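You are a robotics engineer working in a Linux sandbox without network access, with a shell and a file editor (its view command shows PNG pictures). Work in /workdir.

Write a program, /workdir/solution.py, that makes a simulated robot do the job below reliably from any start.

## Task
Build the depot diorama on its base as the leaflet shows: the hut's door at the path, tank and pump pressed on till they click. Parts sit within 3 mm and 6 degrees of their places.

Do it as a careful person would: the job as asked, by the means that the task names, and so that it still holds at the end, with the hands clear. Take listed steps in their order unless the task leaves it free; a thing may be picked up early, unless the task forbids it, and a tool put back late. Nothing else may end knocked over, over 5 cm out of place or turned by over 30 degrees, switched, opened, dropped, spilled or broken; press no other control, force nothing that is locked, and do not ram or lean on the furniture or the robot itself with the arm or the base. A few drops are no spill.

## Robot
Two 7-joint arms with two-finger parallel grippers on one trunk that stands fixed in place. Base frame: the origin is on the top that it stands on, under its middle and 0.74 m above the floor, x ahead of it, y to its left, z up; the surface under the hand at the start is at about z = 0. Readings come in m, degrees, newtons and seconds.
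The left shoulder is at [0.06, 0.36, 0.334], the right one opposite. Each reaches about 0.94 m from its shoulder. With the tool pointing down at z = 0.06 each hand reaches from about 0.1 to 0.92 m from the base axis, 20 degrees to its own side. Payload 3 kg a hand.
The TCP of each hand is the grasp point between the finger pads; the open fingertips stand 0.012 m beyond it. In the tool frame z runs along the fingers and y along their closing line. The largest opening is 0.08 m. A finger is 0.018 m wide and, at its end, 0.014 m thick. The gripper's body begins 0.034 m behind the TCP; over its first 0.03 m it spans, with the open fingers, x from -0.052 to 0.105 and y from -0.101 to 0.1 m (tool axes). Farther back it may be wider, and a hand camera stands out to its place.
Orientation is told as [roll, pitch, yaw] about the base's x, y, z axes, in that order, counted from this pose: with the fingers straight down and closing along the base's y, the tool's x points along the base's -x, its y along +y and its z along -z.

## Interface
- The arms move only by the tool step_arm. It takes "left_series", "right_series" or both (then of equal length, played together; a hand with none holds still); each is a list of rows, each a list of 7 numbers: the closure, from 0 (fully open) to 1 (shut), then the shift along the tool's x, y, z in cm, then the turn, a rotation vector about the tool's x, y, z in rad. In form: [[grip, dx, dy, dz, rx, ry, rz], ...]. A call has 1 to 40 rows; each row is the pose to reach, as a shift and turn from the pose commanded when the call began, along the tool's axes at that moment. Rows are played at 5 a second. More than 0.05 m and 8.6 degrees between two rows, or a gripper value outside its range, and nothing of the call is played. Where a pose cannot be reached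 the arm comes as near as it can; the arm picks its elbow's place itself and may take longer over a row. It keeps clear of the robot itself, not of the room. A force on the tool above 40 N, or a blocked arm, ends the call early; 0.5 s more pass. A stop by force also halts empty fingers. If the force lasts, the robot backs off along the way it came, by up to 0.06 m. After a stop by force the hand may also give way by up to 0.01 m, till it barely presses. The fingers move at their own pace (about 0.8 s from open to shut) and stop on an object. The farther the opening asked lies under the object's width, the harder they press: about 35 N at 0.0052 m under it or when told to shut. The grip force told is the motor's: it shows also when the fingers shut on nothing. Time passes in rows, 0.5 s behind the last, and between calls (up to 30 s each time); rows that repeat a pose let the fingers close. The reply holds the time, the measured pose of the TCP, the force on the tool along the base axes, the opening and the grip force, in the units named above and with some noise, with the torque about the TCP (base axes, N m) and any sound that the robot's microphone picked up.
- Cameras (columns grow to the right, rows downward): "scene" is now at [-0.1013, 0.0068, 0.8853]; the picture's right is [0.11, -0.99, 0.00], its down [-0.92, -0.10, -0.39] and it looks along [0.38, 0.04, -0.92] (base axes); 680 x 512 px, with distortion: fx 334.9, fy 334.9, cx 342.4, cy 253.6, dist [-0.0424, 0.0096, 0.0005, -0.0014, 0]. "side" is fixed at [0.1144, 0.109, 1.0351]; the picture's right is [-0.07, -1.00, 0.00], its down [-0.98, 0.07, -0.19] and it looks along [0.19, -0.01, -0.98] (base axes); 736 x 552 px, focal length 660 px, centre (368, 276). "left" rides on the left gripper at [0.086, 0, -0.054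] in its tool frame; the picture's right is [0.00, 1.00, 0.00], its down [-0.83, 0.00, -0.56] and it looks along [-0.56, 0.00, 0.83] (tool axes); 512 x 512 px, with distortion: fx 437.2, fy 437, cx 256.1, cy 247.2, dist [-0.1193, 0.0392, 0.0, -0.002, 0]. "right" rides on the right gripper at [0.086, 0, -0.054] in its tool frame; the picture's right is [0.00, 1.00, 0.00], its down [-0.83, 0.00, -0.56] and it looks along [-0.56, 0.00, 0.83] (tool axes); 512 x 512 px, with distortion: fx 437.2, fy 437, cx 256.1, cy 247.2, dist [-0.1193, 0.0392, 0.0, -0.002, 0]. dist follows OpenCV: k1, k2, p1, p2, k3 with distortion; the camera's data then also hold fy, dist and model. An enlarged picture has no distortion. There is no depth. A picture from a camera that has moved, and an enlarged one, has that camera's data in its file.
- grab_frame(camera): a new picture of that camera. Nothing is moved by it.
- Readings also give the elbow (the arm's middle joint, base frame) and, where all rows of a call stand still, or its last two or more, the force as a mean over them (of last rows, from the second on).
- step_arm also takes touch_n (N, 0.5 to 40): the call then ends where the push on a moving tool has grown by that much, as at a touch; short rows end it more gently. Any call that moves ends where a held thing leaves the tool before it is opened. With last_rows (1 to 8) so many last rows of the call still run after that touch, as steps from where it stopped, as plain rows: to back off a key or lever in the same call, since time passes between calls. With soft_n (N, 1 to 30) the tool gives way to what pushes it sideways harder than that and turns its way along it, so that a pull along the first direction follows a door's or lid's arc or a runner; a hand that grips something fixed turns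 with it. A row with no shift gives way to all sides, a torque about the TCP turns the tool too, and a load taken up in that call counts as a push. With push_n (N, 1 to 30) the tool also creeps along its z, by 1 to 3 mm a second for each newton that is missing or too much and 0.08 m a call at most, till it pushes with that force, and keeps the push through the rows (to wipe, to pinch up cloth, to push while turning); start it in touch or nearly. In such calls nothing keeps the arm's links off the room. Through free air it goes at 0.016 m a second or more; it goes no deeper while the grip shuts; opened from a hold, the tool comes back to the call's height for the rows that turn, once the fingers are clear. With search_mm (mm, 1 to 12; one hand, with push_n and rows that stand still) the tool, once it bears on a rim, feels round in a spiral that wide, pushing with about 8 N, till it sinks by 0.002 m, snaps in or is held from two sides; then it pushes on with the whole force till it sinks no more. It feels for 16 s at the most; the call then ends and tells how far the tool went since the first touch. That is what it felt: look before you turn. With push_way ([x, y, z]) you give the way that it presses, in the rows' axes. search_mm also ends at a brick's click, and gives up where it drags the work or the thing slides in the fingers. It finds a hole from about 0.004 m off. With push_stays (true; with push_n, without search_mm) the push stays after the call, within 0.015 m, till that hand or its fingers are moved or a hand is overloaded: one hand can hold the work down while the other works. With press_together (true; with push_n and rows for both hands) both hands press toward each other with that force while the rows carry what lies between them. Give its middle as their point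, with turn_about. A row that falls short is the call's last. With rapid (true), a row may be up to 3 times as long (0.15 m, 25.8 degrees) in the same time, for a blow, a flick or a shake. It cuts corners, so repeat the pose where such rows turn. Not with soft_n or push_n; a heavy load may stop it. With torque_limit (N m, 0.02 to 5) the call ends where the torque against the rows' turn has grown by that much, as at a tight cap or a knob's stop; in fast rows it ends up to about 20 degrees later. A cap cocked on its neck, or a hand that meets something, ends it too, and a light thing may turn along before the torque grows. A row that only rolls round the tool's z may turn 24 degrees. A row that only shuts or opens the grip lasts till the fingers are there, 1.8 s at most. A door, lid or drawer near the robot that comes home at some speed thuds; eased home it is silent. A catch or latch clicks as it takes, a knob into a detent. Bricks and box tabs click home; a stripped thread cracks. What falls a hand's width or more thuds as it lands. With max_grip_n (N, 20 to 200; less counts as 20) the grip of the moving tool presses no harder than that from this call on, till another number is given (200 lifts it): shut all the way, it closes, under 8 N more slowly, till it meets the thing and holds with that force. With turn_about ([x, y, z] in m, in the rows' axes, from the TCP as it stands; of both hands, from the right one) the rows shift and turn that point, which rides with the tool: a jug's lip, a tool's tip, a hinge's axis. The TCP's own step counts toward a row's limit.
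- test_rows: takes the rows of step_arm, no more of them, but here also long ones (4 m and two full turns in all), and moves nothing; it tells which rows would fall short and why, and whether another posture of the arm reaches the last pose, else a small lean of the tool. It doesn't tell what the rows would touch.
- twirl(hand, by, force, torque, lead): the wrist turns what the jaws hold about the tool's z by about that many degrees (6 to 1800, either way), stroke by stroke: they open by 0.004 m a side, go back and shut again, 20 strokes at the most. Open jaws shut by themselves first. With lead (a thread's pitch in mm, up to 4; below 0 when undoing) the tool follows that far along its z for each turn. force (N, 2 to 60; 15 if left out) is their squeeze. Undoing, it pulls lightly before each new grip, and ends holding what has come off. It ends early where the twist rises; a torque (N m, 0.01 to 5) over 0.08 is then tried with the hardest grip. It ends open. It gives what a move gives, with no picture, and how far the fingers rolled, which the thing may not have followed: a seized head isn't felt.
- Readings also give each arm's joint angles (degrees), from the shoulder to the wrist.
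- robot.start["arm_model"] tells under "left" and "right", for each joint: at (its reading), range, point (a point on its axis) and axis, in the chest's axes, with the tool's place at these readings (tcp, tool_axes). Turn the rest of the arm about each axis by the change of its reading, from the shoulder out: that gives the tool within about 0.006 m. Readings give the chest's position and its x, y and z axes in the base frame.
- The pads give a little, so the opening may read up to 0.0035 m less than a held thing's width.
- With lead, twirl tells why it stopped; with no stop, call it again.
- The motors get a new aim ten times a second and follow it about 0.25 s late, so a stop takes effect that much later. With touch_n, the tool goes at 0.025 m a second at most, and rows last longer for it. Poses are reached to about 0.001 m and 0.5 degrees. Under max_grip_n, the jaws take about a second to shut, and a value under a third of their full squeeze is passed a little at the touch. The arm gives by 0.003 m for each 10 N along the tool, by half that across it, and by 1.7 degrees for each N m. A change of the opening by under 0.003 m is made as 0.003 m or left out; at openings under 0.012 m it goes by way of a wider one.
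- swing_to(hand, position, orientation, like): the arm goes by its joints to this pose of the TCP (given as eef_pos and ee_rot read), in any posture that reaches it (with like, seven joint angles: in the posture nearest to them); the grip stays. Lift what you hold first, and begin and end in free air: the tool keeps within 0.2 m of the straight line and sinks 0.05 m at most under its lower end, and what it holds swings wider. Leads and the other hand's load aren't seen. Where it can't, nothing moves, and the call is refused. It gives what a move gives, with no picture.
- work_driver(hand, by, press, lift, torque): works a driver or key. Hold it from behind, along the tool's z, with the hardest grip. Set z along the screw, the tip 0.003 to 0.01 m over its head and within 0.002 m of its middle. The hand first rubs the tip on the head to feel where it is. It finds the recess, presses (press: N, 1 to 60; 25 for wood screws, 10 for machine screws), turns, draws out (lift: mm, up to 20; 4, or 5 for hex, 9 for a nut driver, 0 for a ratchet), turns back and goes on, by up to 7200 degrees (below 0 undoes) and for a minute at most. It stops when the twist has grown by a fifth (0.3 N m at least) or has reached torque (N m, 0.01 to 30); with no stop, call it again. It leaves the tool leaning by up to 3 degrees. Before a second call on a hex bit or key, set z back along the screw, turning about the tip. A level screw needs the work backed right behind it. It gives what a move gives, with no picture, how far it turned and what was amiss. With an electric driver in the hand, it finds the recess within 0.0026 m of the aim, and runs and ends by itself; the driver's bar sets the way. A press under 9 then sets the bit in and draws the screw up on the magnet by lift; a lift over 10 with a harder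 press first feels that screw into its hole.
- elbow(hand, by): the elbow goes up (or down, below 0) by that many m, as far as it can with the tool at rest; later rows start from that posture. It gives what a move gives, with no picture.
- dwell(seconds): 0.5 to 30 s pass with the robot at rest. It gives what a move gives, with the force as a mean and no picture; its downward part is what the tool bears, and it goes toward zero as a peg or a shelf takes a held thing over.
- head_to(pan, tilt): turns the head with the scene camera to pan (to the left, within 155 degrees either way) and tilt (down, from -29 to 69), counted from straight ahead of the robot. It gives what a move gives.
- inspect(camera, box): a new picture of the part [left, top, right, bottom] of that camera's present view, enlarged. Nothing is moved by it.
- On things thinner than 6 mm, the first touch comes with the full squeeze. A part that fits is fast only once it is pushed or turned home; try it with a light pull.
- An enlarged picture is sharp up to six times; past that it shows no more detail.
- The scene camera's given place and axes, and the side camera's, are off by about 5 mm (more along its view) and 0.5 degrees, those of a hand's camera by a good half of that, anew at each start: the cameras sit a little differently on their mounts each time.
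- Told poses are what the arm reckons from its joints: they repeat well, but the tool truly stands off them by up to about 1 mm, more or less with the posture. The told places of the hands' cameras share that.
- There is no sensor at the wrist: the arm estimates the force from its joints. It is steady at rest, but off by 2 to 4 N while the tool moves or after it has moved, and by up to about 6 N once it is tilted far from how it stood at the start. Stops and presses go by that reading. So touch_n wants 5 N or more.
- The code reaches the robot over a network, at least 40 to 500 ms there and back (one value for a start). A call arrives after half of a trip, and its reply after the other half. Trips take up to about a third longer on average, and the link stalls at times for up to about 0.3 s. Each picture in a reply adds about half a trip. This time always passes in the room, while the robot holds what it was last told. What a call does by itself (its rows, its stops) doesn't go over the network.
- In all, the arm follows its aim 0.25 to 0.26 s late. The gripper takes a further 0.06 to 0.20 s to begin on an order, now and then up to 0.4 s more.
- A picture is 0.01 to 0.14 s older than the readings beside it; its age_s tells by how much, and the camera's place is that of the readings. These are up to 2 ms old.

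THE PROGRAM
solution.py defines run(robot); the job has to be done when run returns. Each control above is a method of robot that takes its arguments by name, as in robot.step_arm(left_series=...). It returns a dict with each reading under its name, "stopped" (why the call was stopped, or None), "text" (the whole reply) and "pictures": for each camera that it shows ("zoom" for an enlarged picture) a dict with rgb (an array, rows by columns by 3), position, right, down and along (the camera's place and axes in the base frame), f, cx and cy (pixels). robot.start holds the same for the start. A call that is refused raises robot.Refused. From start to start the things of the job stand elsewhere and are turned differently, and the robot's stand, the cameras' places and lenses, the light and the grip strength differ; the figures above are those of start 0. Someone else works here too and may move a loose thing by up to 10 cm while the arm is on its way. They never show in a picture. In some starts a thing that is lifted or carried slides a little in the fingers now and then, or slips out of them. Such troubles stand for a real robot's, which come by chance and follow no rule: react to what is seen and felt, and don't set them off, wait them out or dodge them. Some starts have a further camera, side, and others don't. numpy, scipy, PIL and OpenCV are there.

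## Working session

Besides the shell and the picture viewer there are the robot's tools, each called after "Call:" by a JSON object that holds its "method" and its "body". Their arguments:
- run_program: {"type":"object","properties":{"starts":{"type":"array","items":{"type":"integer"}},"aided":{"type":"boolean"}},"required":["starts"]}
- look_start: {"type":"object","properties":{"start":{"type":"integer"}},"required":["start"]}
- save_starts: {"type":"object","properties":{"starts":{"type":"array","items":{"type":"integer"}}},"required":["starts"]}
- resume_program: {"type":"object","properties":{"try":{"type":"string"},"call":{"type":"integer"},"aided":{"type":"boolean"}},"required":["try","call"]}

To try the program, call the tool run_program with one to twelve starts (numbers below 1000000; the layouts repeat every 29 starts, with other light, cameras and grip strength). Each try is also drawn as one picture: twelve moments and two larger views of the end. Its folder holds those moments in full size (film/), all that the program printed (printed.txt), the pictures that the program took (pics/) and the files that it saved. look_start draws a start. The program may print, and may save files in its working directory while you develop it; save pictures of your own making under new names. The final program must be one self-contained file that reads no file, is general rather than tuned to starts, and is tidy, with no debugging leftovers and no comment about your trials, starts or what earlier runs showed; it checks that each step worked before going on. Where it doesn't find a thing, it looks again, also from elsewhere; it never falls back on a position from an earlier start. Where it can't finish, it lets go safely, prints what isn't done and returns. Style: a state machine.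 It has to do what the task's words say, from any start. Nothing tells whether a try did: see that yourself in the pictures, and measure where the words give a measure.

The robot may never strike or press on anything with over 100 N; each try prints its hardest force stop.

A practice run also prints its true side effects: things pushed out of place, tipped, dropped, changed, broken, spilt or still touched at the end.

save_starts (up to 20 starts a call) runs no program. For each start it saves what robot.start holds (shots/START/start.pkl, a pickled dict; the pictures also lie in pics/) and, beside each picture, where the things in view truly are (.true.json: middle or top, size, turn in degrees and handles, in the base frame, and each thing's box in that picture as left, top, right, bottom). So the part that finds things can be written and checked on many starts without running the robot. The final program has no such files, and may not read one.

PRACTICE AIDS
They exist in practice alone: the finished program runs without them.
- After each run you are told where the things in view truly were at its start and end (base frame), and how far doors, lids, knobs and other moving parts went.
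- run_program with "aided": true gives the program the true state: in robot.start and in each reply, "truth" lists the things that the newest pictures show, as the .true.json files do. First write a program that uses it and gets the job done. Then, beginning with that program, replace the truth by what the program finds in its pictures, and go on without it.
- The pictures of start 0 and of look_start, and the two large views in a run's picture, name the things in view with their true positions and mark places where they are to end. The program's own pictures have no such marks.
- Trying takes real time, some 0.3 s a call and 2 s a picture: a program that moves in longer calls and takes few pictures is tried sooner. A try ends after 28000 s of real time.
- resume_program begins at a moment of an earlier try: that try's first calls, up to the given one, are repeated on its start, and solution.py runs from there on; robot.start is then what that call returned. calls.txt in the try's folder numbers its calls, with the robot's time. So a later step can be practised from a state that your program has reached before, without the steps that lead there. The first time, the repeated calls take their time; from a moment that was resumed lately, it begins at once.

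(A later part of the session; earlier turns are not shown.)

```bash
cd /workdir; cat src/d_arm.py src/e_rig.py
```

```text
# ---------------------------------------------------------- the robot's body

DOWN = np.diag([-1.0, 1.0, -1.0])
UPPER_ARM, ELBOW_SET, FOREARM, WRIST_SET, TOOL_LENGTH = 0.316, 0.0825, 0.384, 0.088, 0.207
LINKS = ((0, 0, 0), (0, 0, -90), (0, UPPER_ARM, 90), (ELBOW_SET, 0, 90),
         (-ELBOW_SET, FOREARM, -90), (0, 0, 90), (WRIST_SET, 0, 90))
LINK_FRAMES = [turn(X, twist) @ shift(a, 0, d) for a, d, twist in LINKS]
FLANGE = shift(z=TOOL_LENGTH) @ turn(Z, 180)

# Balls that cover the robot: link (0 the stand, 8 the tool), centre and radius in mm.
BALLS = np.array(
    [(0, x, y, z, r) for x, y, z, r in ((0, 0, -290, 76), (0, 0, -230, 66), (-60, 0, -270, 72),
                                        (-110, 45, -300, 52), (-110, -45, -300, 52))]
    + [(1, 0, 0, -175, 59), (1, 0, -15, -125, 59), (1, 0, -45, -65, 59), (1, 0, -75, 0, 60), (1, 0, -25, 0, 58),
       (2, 0, 0, 25, 58), (2, 0, 0, 75, 60), (2, 0, -65, 45, 59), (2, 0, -120, 15, 59), (2, 0, -170, 0, 58),
       (3, 0, 0, -100, 58), (3, 35, 25, -50, 58), (3, 82, 60, 0, 55), (3, 82, 15, 0, 53),
       (4, 0, 0, 15, 53), (4, 0, 0, 60, 55), (4, -45, 45, 30, 58), (4, -82, 95, 0, 58),
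       (5, 0, 0, -235, 58), (5, 0, 30, -195, 50), (5, 0, 68, -150, 36), (5, 0, 85, -110, 31),
       (5, 0, 90, -65, 34), (5, 0, 82, 0, 52), (5, 0, 40, 0, 48),
       (6, 0, 0, 5, 49), (6, 45, 5, 0, 47), (6, 88, 35, 0, 48), (6, 88, -15, 0, 46),
       (8, 0, 0, -138, 48), (8, 0, -62, -132, 30)]
    + [(8, 0, y, z, 28) for y in (-80, -40, 0, 40, 80) for z in (-55, -90)]
    + [(8, -39, 0, -64, 27), (8, 93, 0, -68, 23), (8, 55, 0, -86, 18)], float)
BALL_LINK, BALL_AT, BALL_SIZE = BALLS[:, 0].astype(int), BALLS[:, 1:4] * MM, BALLS[:, 4] * MM
HAND_BALLS = (BALL_LINK == 8) & (BALL_AT[:, 2] > -0.11)
BALL_PAIRS = np.array([(i, j) for i, j in itertools.combinations(range(len(BALLS)), 2)
                       if (BALL_LINK[i] <= 2 and BALL_LINK[j] >= 5 and (BALL_LINK[j] > 5 or BALL_AT[j, 2] > -0.16))
                       or (BALL_LINK[i] == 5 and HAND_BALLS[j])])

# The robot keeps its hands out of such a drum round each arm's stand.
STAND = lathe([(0.101, z) for z in np.linspace(0.002, 0.142, 15)], sides=72)

# Boxes that cover the hand, as low and high corners in the tool's frame.
HAND_BOXES = np.array([((-22, -102, -65), (22, 102, -34)), ((-31, -104, -115), (31, 104, -65)),
                       ((-53, -18, -83), (-22, 18, -45)), ((74, -16, -86), (111, 16, -51)),
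                       ((28, -8, -102), (80, 8, -70)), ((-45, -45, -170), (45, 45, -108))]) * MM
HAND_CORNERS = np.vstack([block(*box.T) for box in HAND_BOXES])
FINGER_BOXES = np.array([((-9, 0, -9), (9, 14.5, 12)), ((-10, 7, -18), (10, 21, -9)),
                         ((-10.5, 11, -35), (10.5, 27, -18))]) * MM


def hand_boxes(narrow, wide):
    """The hand with the room that its fingers sweep between two openings."""
    finger = FINGER_BOXES + np.array([[0, narrow / 2, 0], [0, wide / 2, 0]])
    mirrored = finger * [1, -1, 1]
    mirrored[:, :, 1] = mirrored[:, ::-1, 1].copy()
    return np.vstack([HAND_BOXES, finger, mirrored])


def hand_skin(narrow, wide):
    """Points all over the hand's boxes, closer together on the fingers."""
    points = []
    for k, (low, high) in enumerate(hand_boxes(narrow, wide)):
        counts = ((high - low) / (0.008 if k < len(HAND_BOXES) else 0.003)).astype(int) + 2
        grid = np.stack(np.meshgrid(*map(np.linspace, low, high, counts)), -1).reshape(-1, 3)
        points.append(grid[((grid == low) | (grid == high)).any(1)])
    return np.vstack(points)


def box_gap(boxes, points, most=0.02):
    """How near the points come to the boxes, up to a most."""
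    x, y, z = points.T
    low, high = boxes[:, 0].min(0) - most, boxes[:, 1].max(0) + most
    points = points[(x > low[0]) & (x < high[0]) & (y > low[1]) & (y < high[1]) & (z < high[2])]
    squares = sum(np.maximum(np.maximum(boxes[:, 0, k, None] - p, p - boxes[:, 1, k, None]), 0) ** 2
                  for k, p in enumerate(points.T))
    return np.sqrt(squares.min(initial=most ** 2))


def signed_angle(a, b, axis):
    return np.arctan2((np.cross(a, b) * axis).sum(-1), (a * b).sum(-1))


class Arm:
    """Kinematics of one arm. Postures are in radians, counted alike for both arms."""

    def __init__(self, hand, start):
        model = start['arm_model'][hand]
        self.shoulder = np.array(start['chest position']) + model['point'][0]
        side = model['axis'][0][2]
        self.sign = np.array([side, 1, side, -1, side, -1, side])
        self.zero = np.radians([0, 0, 0, 0, 0, 180, 0])
        self.low, self.high = np.sort(self.posture(np.transpose(model['range'])), axis=0)
        self.ball_at = BALL_AT * np.where(np.isin(BALL_LINK, (2, 4, 6))[:, None], (1, 1, side), (1, side, 1))

    def posture(self, reading):
        return np.radians(reading) * self.sign + self.zero

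    def reading(self, posture):
        return np.degrees((posture - self.zero) * self.sign)

    def frames(self, postures):
        postures = np.atleast_2d(postures)
        chain = [np.tile(frame(at=self.shoulder), (len(postures), 1, 1))]
        for link, angle in zip(LINK_FRAMES, postures.T):
            joint = np.tile(np.eye(4), (len(postures), 1, 1))
            joint[:, 0, 0] = joint[:, 1, 1] = np.cos(angle)
            joint[:, 1, 0] = np.sin(angle)
            joint[:, 0, 1] = -joint[:, 1, 0]
            chain.append(chain[-1] @ (link @ joint))
        return np.stack(chain + [chain[-1] @ FLANGE], 1)

    def tool(self, posture):
        return self.frames(posture)[0, -1]

    def balls(self, frames):
        links = frames[:, BALL_LINK]
        return np.einsum('nbij,bj->nbi', links[..., :3, :3], self.ball_at) + links[..., :3, 3]

    def spare(self, postures):
        """How far the joints are from their stops, at the least."""
        return np.minimum(postures - self.low, self.high - postures).min(-1)

    def solve(self, tool, step=8.0):
        """Postures that reach a pose, for every so many degrees of the last joint."""
        last = np.tile(np.arange(self.low[6] + 0.05, self.high[6], np.radians(step)), 2)
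        branch = np.repeat([-1.0, 1.0], len(last) // 2)
        along = tool[:3, 2]
        out = -np.outer(np.cos(last), tool[:3, 0]) + np.outer(np.sin(last), tool[:3, 1])
        axis6 = np.cross(out, -along)
        line = tool[:3, 3] - TOOL_LENGTH * along - WRIST_SET * out - self.shoulder
        span = np.linalg.norm(line, axis=1)
        line /= span[:, None]
        upper, lower = np.hypot(UPPER_ARM, ELBOW_SET), np.hypot(FOREARM, ELBOW_SET)
        with np.errstate(invalid='ignore', divide='ignore'):
            at_shoulder = np.arccos((upper ** 2 + span ** 2 - lower ** 2) / (2 * upper * span))
            at_wrist = np.arccos((lower ** 2 + span ** 2 - upper ** 2) / (2 * lower * span))
            lean3 = (at_shoulder + np.arctan2(ELBOW_SET, UPPER_ARM))[:, None]
            lean5 = (at_wrist + np.arctan2(ELBOW_SET, FOREARM))[:, None]
            share = (axis6 * line).sum(1, keepdims=True)
            swivel = branch[:, None] * np.arccos(share / np.sqrt(1 - share ** 2) / np.tan(lean5))
        u = unit(axis6 - share * line)
        elbow = np.cos(swivel) * u + np.sin(swivel) * np.cross(line, u)
        axis3 = np.cos(lean3) * line + np.sin(lean3) * elbow
        axis5 = np.cos(lean5) * line - np.sin(lean5) * elbow
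        axis4 = np.cross(line, elbow)
        postures = []
        for side in (1, -1):
            first = np.arctan2(side * axis3[:, 1], side * axis3[:, 0])
            axis2 = np.c_[-np.sin(first), np.cos(first), np.zeros(len(first))]
            postures.append(np.c_[first, side * np.arccos(np.clip(axis3[:, 2], -1, 1)),
                                  signed_angle(axis2, -axis4, axis3), -(lean3 + lean5),
                                  signed_angle(axis4, axis6, axis5),
                                  (signed_angle(axis5, -along, axis6) + 0.5) % (2 * np.pi) - 0.5, last])
        postures = np.vstack(postures)
        postures = postures[np.isfinite(postures).all(1)]
        return postures[self.spare(postures) > 0.02]

    def follow(self, posture, tools):
        """The postures along which the arm passes these poses from a posture, or None."""
        passed = []
        for tool in tools:
            before = posture
            for _ in range(12):
                frames = self.frames(posture)[0]
                error = offset_from(tool, frames[-1], np.zeros(3))
                if np.abs(error).max() < 1e-4:
                    break
                axes = frames[1:8, :3, 2]
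                jacobian = np.c_[np.cross(axes, frames[-1, :3, 3] - frames[1:8, :3, 3]), axes].T
                ease = np.clip(np.minimum(posture - self.low, self.high - posture) / 0.25, 0.02, 1) ** 2
                step = ease * (jacobian.T @ np.linalg.solve((jacobian * ease) @ jacobian.T + 1e-6 * np.eye(6), error))
                posture = np.clip(posture + step, self.low, self.high)
            else:
                return None
            if np.abs(posture - before).max() > 0.5:
                return None
            passed.append(posture)
        return np.array(passed)


def own_room(balls):
    """The least gap between the parts of one arm that could meet."""
    i, j = BALL_PAIRS.T
    return (np.linalg.norm(balls[:, i] - balls[:, j], axis=-1) - BALL_SIZE[i] - BALL_SIZE[j]).min(1)
# ------------------------------------------------------------ the controls

FULL_OPENING = 0.08
GIVE = 0.3 * MM  # of the arm, for each newton along the tool


class Trouble(Exception):
    """A step did not go as it should. The graver that is, the less often it is tried again."""

    def __init__(self, what, gravity=1):
        super().__init__(what)
        self.gravity = gravity


class Rig:
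    """The robot's controls in terms of poses, with its latest readings."""

    def __init__(self, robot):
        self.robot, self.readings = robot, dict(robot.start, pictures=None)
        self.arms = {hand: Arm(hand, robot.start) for hand in HANDS}
        self.closure = {hand: max(0.0, 1 - self.opening(hand) / FULL_OPENING) for hand in HANDS}
        self.cameras = {name: Camera(name) for name in HANDS + ('scene',)}
        self.frames = {name: View(robot.start['pictures'][name], camera) for name, camera in self.cameras.items()}
        self.trim, self.clicks = dict.fromkeys(HANDS, np.eye(4)), 0
        self.mount = {hand: inverse(self.tool(hand)) @ self.frames[hand].told for hand in HANDS}

    def call(self, control, **arguments):
        try:
            reply = getattr(self.robot, control)(**arguments)
        except self.robot.Refused as refusal:
            raise Trouble(f'{control} was refused: {refusal}') from None
        self.readings.update(reply, pictures=None)
        self.clicks += any(sound in str(reply.get('heard')) for sound in ('click', 'snap'))
        return reply

    def tool(self, hand):
        """The tool's pose by the arm's readings, trimmed to agree with its camera's last picture."""
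        rot = Rotation.from_euler('xyz', self.readings[hand + '_ee_rot'], degrees=True).as_matrix()
        return frame(rot @ DOWN, self.readings[hand + '_eef_pos']) @ self.trim[hand]

    def posture(self, hand):
        return self.arms[hand].posture(self.readings[hand + '_joint angles'])

    def opening(self, hand):
        return self.readings[hand + '_opening']

    def force(self, hand):
        return np.array(self.readings[hand + '_force'])

    def glide(self, hand, poses, pace=0.02, **options):
        """Moves the tool in straight lines through poses, by pace (m) a row. Tells why it stopped, if it did."""
        back = inverse(self.tool(hand))
        rows, last = [], np.zeros(6)
        for pose in poses:
            goal = to_twist(back @ pose)
            way, angle = np.linalg.norm((goal - last).reshape(2, 3), axis=1)
            count = int(max(way / pace, angle / min(0.13, 8 * pace))) + 1
            rows += list(np.linspace(last, goal, count + 1)[1:])
            last = goal
        done = np.eye(4)
        for first in range(0, len(rows), 40):
            steps = [to_twist(inverse(done) @ from_twist(row)) for row in rows[first:first + 40]]
            series = [[self.closure[hand], *(100 * s[:3]).tolist(), *s[3:].tolist()] for s in steps]
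            stopped = self.call('step_arm', **{hand + '_series': series}, **options)['stopped']
            if stopped:
                return stopped
            done = done @ from_twist(steps[-1])
        return None

    def set_jaws(self, hand, *openings, **options):
        """Takes the fingers through these openings with the tool at rest."""
        closures = [float(np.clip(1 - opening / FULL_OPENING, 0, 1)) for opening in openings]
        self.closure[hand] = closures[-1]
        self.call('step_arm', **{hand + '_series': [[c] + [0.0] * 6 for c in closures + closures[-1:]]}, **options)

    def push(self, hand, way, force, seconds=1.0, **options):
        """Lets the tool creep along a way till it pushes with a force, then takes the push off again."""
        rows = [[self.closure[hand]] + [0.0] * 6] * int(5 * seconds)
        self.call('step_arm', **{hand + '_series': rows}, push_n=force,
                  push_way=(way @ self.tool(hand)[:3, :3]).tolist(), **options)
        excess = -self.force(hand) @ way - 3
        if excess > 2:
            self.glide(hand, [shift(*-way * GIVE * excess) @ self.tool(hand)], pace=0.005)

    def swing(self, hand, posture):
        """Swings an arm toward a posture, and tells whether it is there now."""
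        arm = self.arms[hand]
        tool = arm.tool(posture)
        angles = Rotation.from_matrix(tool[:3, :3] @ DOWN).as_euler('xyz', degrees=True)
        try:
            reply = self.call('swing_to', hand=hand, position=tool[:3, 3].tolist(), orientation=angles.tolist(),
                              like=arm.reading(posture).tolist())
        except Trouble:
            return False
        if reply['stopped']:
            raise Trouble(reply['stopped'])
        return gap(self.tool(hand), tool)[0] < 0.015 and np.abs(self.posture(hand) - posture).max() < 0.3

    def balls(self, hand):
        arm = self.arms[hand]
        return arm.balls(arm.frames(self.posture(hand)))[0]

    def hand_bodies(self, hand):
        return [(make_fingers(self.opening(hand) / MM), self.tool(hand)), (PALM, self.tool(hand))]

    def zoom_box(self, name, points):
        whole = self.frames[name]
        if name in HANDS:
            whole.told = self.tool(name) @ self.mount[name]
        pixels = np.clip(whole.project(points), 0, whole.size)
        share = np.clip((np.ptp(pixels, axis=0) / whole.size).max() + 0.04, 0.17, 1)
        half = share * whole.size / 2
        middle = np.clip((pixels.min(0) + pixels.max(0)) / 2, half, whole.size - half)
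        return np.r_[middle - half, middle + half].round().astype(int).tolist() if share < 0.85 else None

    def view(self, name, points=None, closely=False):
        """A new picture; with points, enlarged on them. It hides what is near the other hand, unless closely."""
        box = None if points is None else self.zoom_box(name, points)
        if box:
            view = View(self.call('inspect', camera=name, box=box)['pictures']['zoom'], self.cameras[name])
        else:
            view = View(self.call('grab_frame', camera=name)['pictures'][name], self.cameras[name])
            self.frames[name].told = view.told
        if name in HANDS:
            self.trim[name] = self.trim[name] @ inverse(self.tool(name)) @ view.told @ inverse(self.mount[name])
            view.screens = self.hand_bodies(name)
        for hand in HANDS:
            shown = BALL_LINK < 5 if hand == name else ~(HAND_BALLS & closely)
            view.screens.append((Balls(self.balls(hand)[shown], BALL_SIZE[shown] + 0.008), np.eye(4)))
        view.screens.append((MAST, np.eye(4)))
        return view
```

```bash
cd /workdir; cat src/h_space.py src/j_steps.py; cat dev/build.py
```

```text
# --------------------------------------------------- free space and the ways

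PARK = {hand: np.radians([out, -25, 0, -110, 0, 55, 0]) for hand, out in zip(HANDS, (20, -20))}
AT_EASE = np.radians([0, 10, 0, -120, 0, 130, 0])
JOINT_EFFORT = np.array([1, 1, 0.8, 0.8, 0.5, 0.5, 0.3])
CRUISE_HEIGHT, CRUISE_GAP, SWING_GAP, LOW_TOLL = 0.17, 0.022, 0.007, 250
BACK_OFF, LIFT, CARRY_HEIGHT = 0.06, 0.035, 0.31
FINGER_BALLS = 4


class Obstacles:
    """Points on all that stands on the table, and on what may stand at the wall beside the kit."""

    def __init__(self, room, but=(), more=()):
        things = [t for t in room.things if t.local is not None and not t.held]
        centres = np.array([t.centre for t in things if t.kind not in FIXTURES] + [np.zeros(3)])
        to_kit = cKDTree(centres[:, :2])
        self.wall = room.wall()
        bank = lattice((-1.2, -0.225), (1.6, 0.01), 0.025).reshape(-1, 2)
        bank = apply(self.wall, np.c_[bank, np.minimum(1.9 * (bank[:, 1] + 0.235), 0.27)])
        bank = bank[to_kit.query(bank[:, :2])[0] > 0.2]
        heaps = room.heaps[to_kit.query(room.heaps[:, :2])[0] > 0.06]
        for thing in things:
            if thing.kind in FIXTURES:
                bank, heaps = bank[~thing.covers(bank)], heaps[~thing.covers(heaps)]
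        skins = np.vstack([apply(t.pose, t.solid.skin[(t.solid.skin[:, 2] > 0.011) | (t.kind not in FIXTURES)])
                           for t in things if t not in but] + [MAST.skin, room.stands, *more])
        self.points = np.vstack([skins, bank, heaps])
        self.tree = cKDTree(self.points, 32, compact_nodes=False, balanced_tree=False)

    def to_wall(self, points):
        """How far points are before the wall, allowing for its heading to be a little off."""
        local = apply(inverse(self.wall), points)
        return -local[..., 1] - 0.04 * np.abs(local[..., 0])

    def distance(self, points, within=0.12):
        nearest = self.tree.query(points, distance_upper_bound=max(within, MM))[0]
        return np.minimum.reduce([nearest, points[..., 2] - BOARD_TOP * MM, self.to_wall(points)])

    def near(self, point, radius):
        return self.points[cdist([point], self.points)[0] < radius]


def load_balls(opening, solid=None, pose=None):
    """Centres, in the tool's frame, of small balls that cover the fingers and what they hold."""
    centres = [(0, side * (opening / 2 + y), z) for side in (-1, 1) for y, z in ((0.007, 0.002), (0.018, -0.02))]
    if solid is None:
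        return np.array(centres)
    sparse = solid.skin[np.unique(np.round(solid.skin / 0.022), axis=0, return_index=True)[1]]
    return np.vstack([centres, apply(pose, sparse)])


class Space:
    """Where one arm can go, with the other in a given posture."""

    def __init__(self, rig, hand, obstacles, rival_posture):
        self.arm, self.obstacles, self.park = rig.arms[hand], obstacles, PARK[hand]
        rival = rig.arms[other(hand)]
        self.rival = rival.balls(rival.frames(rival_posture))[0]

    def gaps(self, postures, load=None):
        """For each posture, the arm's least gap and its lowest point. The hand counts only with a load."""
        frames = self.arm.frames(postures)
        balls = self.arm.balls(frames)
        counted = (BALL_LINK >= 2) & (~HAND_BALLS | (load is not None))
        centres, sizes, own = balls[:, counted], BALL_SIZE[counted], 1.5 * own_room(balls)
        if load is not None:
            held = np.einsum('nij,kj->nki', frames[:, -1, :3, :3], load) + frames[:, -1, None, :3, 3]
            centres, sizes = np.concatenate([centres, held], 1), np.r_[sizes, np.full(len(load), 0.011)]
            trunk = BALL_LINK <= 3
            apart = np.linalg.norm(held[:, :, None] - balls[:, None, trunk], axis=-1) - BALL_SIZE[trunk]
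            own = np.minimum(own, apart.min((1, 2)))
        to_rival = (cdist(centres.reshape(-1, 3), self.rival) - BALL_SIZE).min(1).reshape(len(centres), -1)
        room = np.minimum(self.obstacles.distance(centres), to_rival) - sizes
        return np.minimum(room.min(1), own), (centres[..., 2] - sizes).min(1)

    def postures(self, tool, load=None, least=0.012):
        """The postures that reach a pose with room to spare, and their costs; the easiest first."""
        postures = self.arm.solve(tool)
        if not len(postures):
            return postures, np.zeros(0)
        gaps = self.gaps(postures, load)[0]
        costs = (((postures - AT_EASE) ** 2) @ [0.05, 0.1, 0.3, 0.1, 0.2, 0.1, 0.02]
                 + 4 * np.maximum(0.3 - self.arm.spare(postures), 0) + 40 * np.maximum(0.04 - gaps, 0)
                 + 3 * np.maximum(postures[:, 3] + 0.9, 0))
        order = [i for i in np.argsort(costs) if gaps[i] > least]
        return postures[order], costs[order]

    def roomier(self, posture, load, skin):
        """A posture with room to swing, a straight way off a tight one. skin is that of the hand and what it holds."""
        tool, best = self.arm.tool(posture), (-np.inf, posture)
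        ways = np.vstack([Z, -tool[:3, 2], DICE.normal(lathe([(0.4, 1), (1, 0.8), (1, 0.1)], sides=8), 0.1)])
        for way in unit(ways) if self.gaps([posture], load)[0] < SWING_GAP else ():
            there, least = [posture], 8 * MM
            for far in np.arange(0.008, 0.16, 0.008):
                pose = shift(*way * far) @ tool
                there = self.arm.follow(there[0], [pose])
                if there is None or least - far / 30 < best[0]:
                    break
                least = min(least, self.obstacles.distance(apply(pose, skin), least).min(), *self.gaps(there)[0])
                if self.gaps(there, load)[0] > 2 * SWING_GAP and least - far / 30 > best[0]:
                    best = least - far / 30, there[0]
        return best[1]

    def ways_out(self, posture):
        """Postures on the way up from one, straight and slanting away from the arm's stand."""
        tool = self.arm.tool(posture)
        away, found = unit((tool[:3, 3] - self.arm.shoulder) * [1, 1, 0]), []
        for way in (Z, unit(Z + away), unit(Z - away / 2), unit(Z / 4 + away)):
            passed = [posture]
            for far in (0.05, 0.1, 0.16):
                passed = self.arm.follow(passed[-1], [shift(*way * (far - less)) @ tool for less in (0.025, 0)])
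                if passed is None:
                    break
                found.append(passed[-1])
        return found

    def toll(self, a, b, load, least):
        """What a swing costs beside its length: nothing if it is high and clear, infinity if it is barred.

        Near its two ends, it may be as tight as least allows.
        """
        postures = np.linspace(a, b, int(np.abs(b - a) @ JOINT_EFFORT / 0.07) + 3)
        rising = np.arange(len(postures)) * MM
        least = np.minimum(np.minimum(least[0] + rising, least[1] + rising[::-1]), CRUISE_GAP)
        if np.any(self.gaps(postures[2::5], load)[0] < least[2::5]):
            return np.inf
        gaps, lowest = self.gaps(postures, load)
        if np.any(gaps < least):
            return np.inf
        sideways = np.linalg.norm(np.diff(self.track(postures), axis=0), axis=1)
        low = LOW_TOLL * sideways @ np.maximum(CRUISE_HEIGHT - lowest[1:], 0)
        lofty = (len(load) > FINGER_BALLS) * np.maximum(self.arm.frames(postures)[:, -1, 2, 3] - CARRY_HEIGHT, 0).sum()
        # With the upper arm upright, the first and third joints share an axis and can't be steered apart.
        rolled = np.abs(b - a)[[0, 2]].min() * np.maximum(1 - np.abs(postures[:, 1]) / 0.2, 0).mean()
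        return low + lofty + 4 * rolled + 10 * np.maximum(1.5 * CRUISE_GAP - gaps, 0).sum()

    def track(self, postures):
        """Coordinates in which a step is as long as the hand's sideways sweep."""
        tools = self.arm.frames(postures)[:, -1]
        return np.c_[tools[:, :2, 3], 0.05 * tools[:, :2, 1]]

    def estimates(self, nodes, load):
        """The lengths of the swings between postures, and the tolls that their ends let expect."""
        track, low = self.track(nodes), CRUISE_HEIGHT - self.gaps(nodes, load)[1]
        under = np.mean([np.maximum(share * low + (1 - share) * low[:, None], 0) for share in np.arange(0.05, 1, 0.1)], 0)
        return cdist(nodes * JOINT_EFFORT, nodes * JOINT_EFFORT) + 0.5, LOW_TOLL * cdist(track, track) * under

    def wriggle(self, posture, load):
        """Postures that lead from a tight one, by small steps, to more room."""
        found = [posture]
        for _ in range(8):
            steps = DICE.normal(0, 0.07, (60, 7)) / JOINT_EFFORT
            tries = np.clip(found[-1] + steps, self.arm.low + 0.05, self.arm.high - 0.05)
            gaps, lowest = self.gaps(tries, load)
            halfway = self.gaps((tries + found[-1]) / 2, load)[0]
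            found.append(tries[np.argmax(np.minimum(gaps, 0.05) + np.minimum(halfway, 0.03) + 0.2 * np.minimum(lowest, CRUISE_HEIGHT))])
        return found[1:]

    def route(self, start, goal, load, jitter=0.0):
        """Postures through which the arm can swing from start to goal, or None."""
        nodes = np.array([start, goal])
        tightest, vias = self.gaps(nodes, load)[0].min(), [self.park] + self.ways_out(start) + self.ways_out(goal)
        for end in (start, goal):
            place = self.arm.tool(end)[:3, 3] - self.arm.shoulder
            vias += [np.r_[np.arctan2(place[1], place[0]), np.radians(bend), end[6]]
                     for bend in ((-10, 0, -125, 0, 115), (-30, 0, -135, 0, 105))]
            vias += [end + np.radians([0, -lift, 0, stretch, 0, 0, 0]) for lift, stretch in ((12, 0), (25, 0), (8, 12), (15, 25))]
        tolls, vias = {}, DICE.normal(vias, jitter)
        for spread in (0.2, 0.3, 0.5, 0.7, 0.4):
            vias = np.clip(vias, self.arm.low + 0.05, self.arm.high - 0.05)
            nodes = np.vstack([nodes, vias[self.gaps(vias, load)[0] > min(CRUISE_GAP, tightest)]])
            least = np.minimum(self.gaps(nodes, load)[0] - 3 * MM, CRUISE_GAP)
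            lengths, expected = self.estimates(nodes, load)
            for _ in range(150):
                costs = lengths + 1.2 * expected + 0.3 + 0.002 * len(tolls) * lengths ** 2
                for (i, j), toll in tolls.items():
                    costs[i, j] = costs[j, i] = lengths[i, j] + toll
                before, path = dijkstra(costs, indices=1, return_predecessors=True)[1], [0]
                if before[0] < 0:
                    break
                while path[-1] != 1:
                    path.append(before[path[-1]])
                fresh = [(i, j) for i, j in map(sorted, zip(path, path[1:])) if (i, j) not in tolls]
                if not fresh:
                    return nodes[path]
                for i, j in fresh:
                    tolls[i, j] = self.toll(nodes[i], nodes[j], load, least[[i, j]])
            vias = np.vstack([self.wriggle(start, load), self.wriggle(goal, load),
                              DICE.choice(nodes, (30, 2)).mean(1) + DICE.normal(0, spread, (30, 7))])
        return None

    def legs(self, a, b, longest=1.0):
        """A swing cut into legs on which the tool keeps near a straight line."""
        middle = (a + b) / 2
        places = self.arm.frames([a, middle, b])[:, -1, :3, 3]
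        if np.linalg.norm(places[1] - places[::2].mean(0)) < 0.04 and (np.abs(b - a) * np.maximum(JOINT_EFFORT, 0.45)).max() < longest:
            return [b]
        return self.legs(a, middle, longest) + self.legs(middle, b, longest)
# ------------------------------------------------------- the leaflet's steps

class Step:
    """A part's seat on its support (mm, degrees), how deep it goes in (mm), and the parts that it needs there."""

    def __init__(self, kind, place, depth, yaw=0, support='base', needs=(), clicks=False):
        self.kind, self.depth, self.clicks = kind, depth * MM, clicks
        self.support, self.needs = support, (support, *needs)
        self.seat = shift(*np.multiply(place, MM)) @ turn(Z, yaw)

    def misfit(self, pose):
        """How far a pose on the support is off the seat: sideways (m), upward (m) and in degrees."""
        there, centre = inverse(self.seat) @ pose, SOLIDS[self.kind].centre
        way = apply(there, centre) - centre
        turns = [gap(there, copy)[1] for copy in symmetries(self.kind, 360)] if FOLDS[self.kind] else [angle_between(there[:3, 2], Z)]
        return np.linalg.norm(way[:2]), way[2], min(turns)


STEPS = (Step('window wall', (HUT[0], HUT[1] + 34, GROUND), 44),
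         Step('end wall', (HUT[0] - 50, HUT[1], GROUND), 44, yaw=90),
         Step('end wall', (HUT[0] + 50, HUT[1], GROUND), 44, yaw=90),
         Step('door wall', (HUT[0], HUT[1] - 34, GROUND), 44),
         Step('roof', (*HUT, 73.2), 7, needs=WALLS),
         Step('pipe', (0, 0, 34.2), 13.8, support='roof'),
         Step('trestle', (*TOWER, 10), 14),
         Step('tank', (0, 0, 84), 11, support='trestle', clicks=True),
         Step('pump', (*PUMP_PIN, GROUND), 11, clicks=True),
         Step('tree', (*TREE_HOLE, 10), 14),
         Step('pole', (*POLE_SOCKET, 10), 14),
         Step('fence', (*FENCE_SEATS[0], 10), 14),
         Step('fence', (*FENCE_SEATS[1], 10), 14))
MOST_SLIDE, MOST_TWIST = 0.038, 20


def base_margins(room, pose):
    """How far the base in a pose would be from what is fixed round it, and from the loose parts."""
    things = [t for t in room.things[1:] if t.found and not t.rides(room.base)]
    fixed = [room.stands, room.heaps, MAST.skin] + [apply(t.pose, t.solid.skin) for t in things if t.kind in FIXTURES]
    loose = [MAST.skin] + [apply(t.pose, t.solid.outer) for t in things if t.kind not in FIXTURES]
    beyond = [np.abs(apply(inverse(pose), np.vstack(points))) - room.base.solid.high for points in (fixed, loose)]
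    return np.array([b.max(1).min() for b in beyond])


def handier_base(rig, room, first):
    """A pose near its first to which the base has to be slid lest a later step find no room; or None."""
    def cost(pose, step):
        later = room.imagined(pose, STEPS[:STEPS.index(step)])
        planner = Planner(rig, later, later.loose(step.kind), step, [])
        move = planner.part.found and planner.best_move(planner.part.pose, planner.seats(), 2 * FAIR_COST)
        return move.cost ** 2 if move else MOST_COST ** 2

    now = room.base.pose
    costs = {step: cost(now, step) for step in STEPS if step.kind in WALLS + ('pole', 'fence')}
    if max(costs.values()) < (1.5 * FAIR_COST) ** 2:
        return None
    best, bound = None, 0.7 * sum(costs.values())
    least = np.minimum(base_margins(room, now) - 2 * MM, (0.008, 0.04))
    ways = np.vstack([np.zeros(3), unit(lathe([(1, 0)], sides=12)) * MOST_SLIDE])
    for way, yaw in itertools.product(ways, np.linspace(-MOST_TWIST, MOST_TWIST, 5)):
        pose, total = shift(*way) @ first @ turn(Z, yaw), 0
        if all(np.all(base_margins(room, blend(now, pose, share)) > least) for share in (1, 0.7, 0.35)):
            for step in sorted(costs, key=costs.get, reverse=True):
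                total += cost(pose, step) if total < bound else 0
            if total < bound:
                best, bound = pose, total
    return best


def walk(room, goal):
    """Poses through which the base gets to a goal. It turns only while it slides, so it goes to and fro on the way."""
    poses = [room.base.pose]
    for share in np.linspace(0, 1, int(gap(poses[0], goal)[1] / 1.2) + 1)[1:]:
        middle = blend(poses[0], goal, share)
        least = min(base_margins(room, middle).min(), 5 * MM)
        beside = [shift(*way) @ middle for way in lathe([(8 * MM, 0)], sides=8)]
        free = [pose for pose in beside if base_margins(room, pose).min() > least]
        poses.append(max(free + [middle], key=lambda pose: gap(pose, poses[-1])[0]))
    return poses[1:] + [goal]
import glob,sys
def build(out='solution.py',extras=()):
    s='\n\n'.join(open(f).read().rstrip('\n')+'\n' for f in sorted(glob.glob('/workdir/src/*.py')))
    for extra in extras: s+='\n\n'+open(extra).read()
    compile(s,out,'exec');open(out,'w').write(s)
if __name__=='__main__':
    build('/workdir/dev/sol.py',['/workdir/dev/debug.py'])
    if len(sys.argv)>1: build('/workdir/solution.py',[] if sys.argv[1]=='final' else ['/workdir/dev/debug.py']+[a for a in sys.argv[1:] if a!='debug'])
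```

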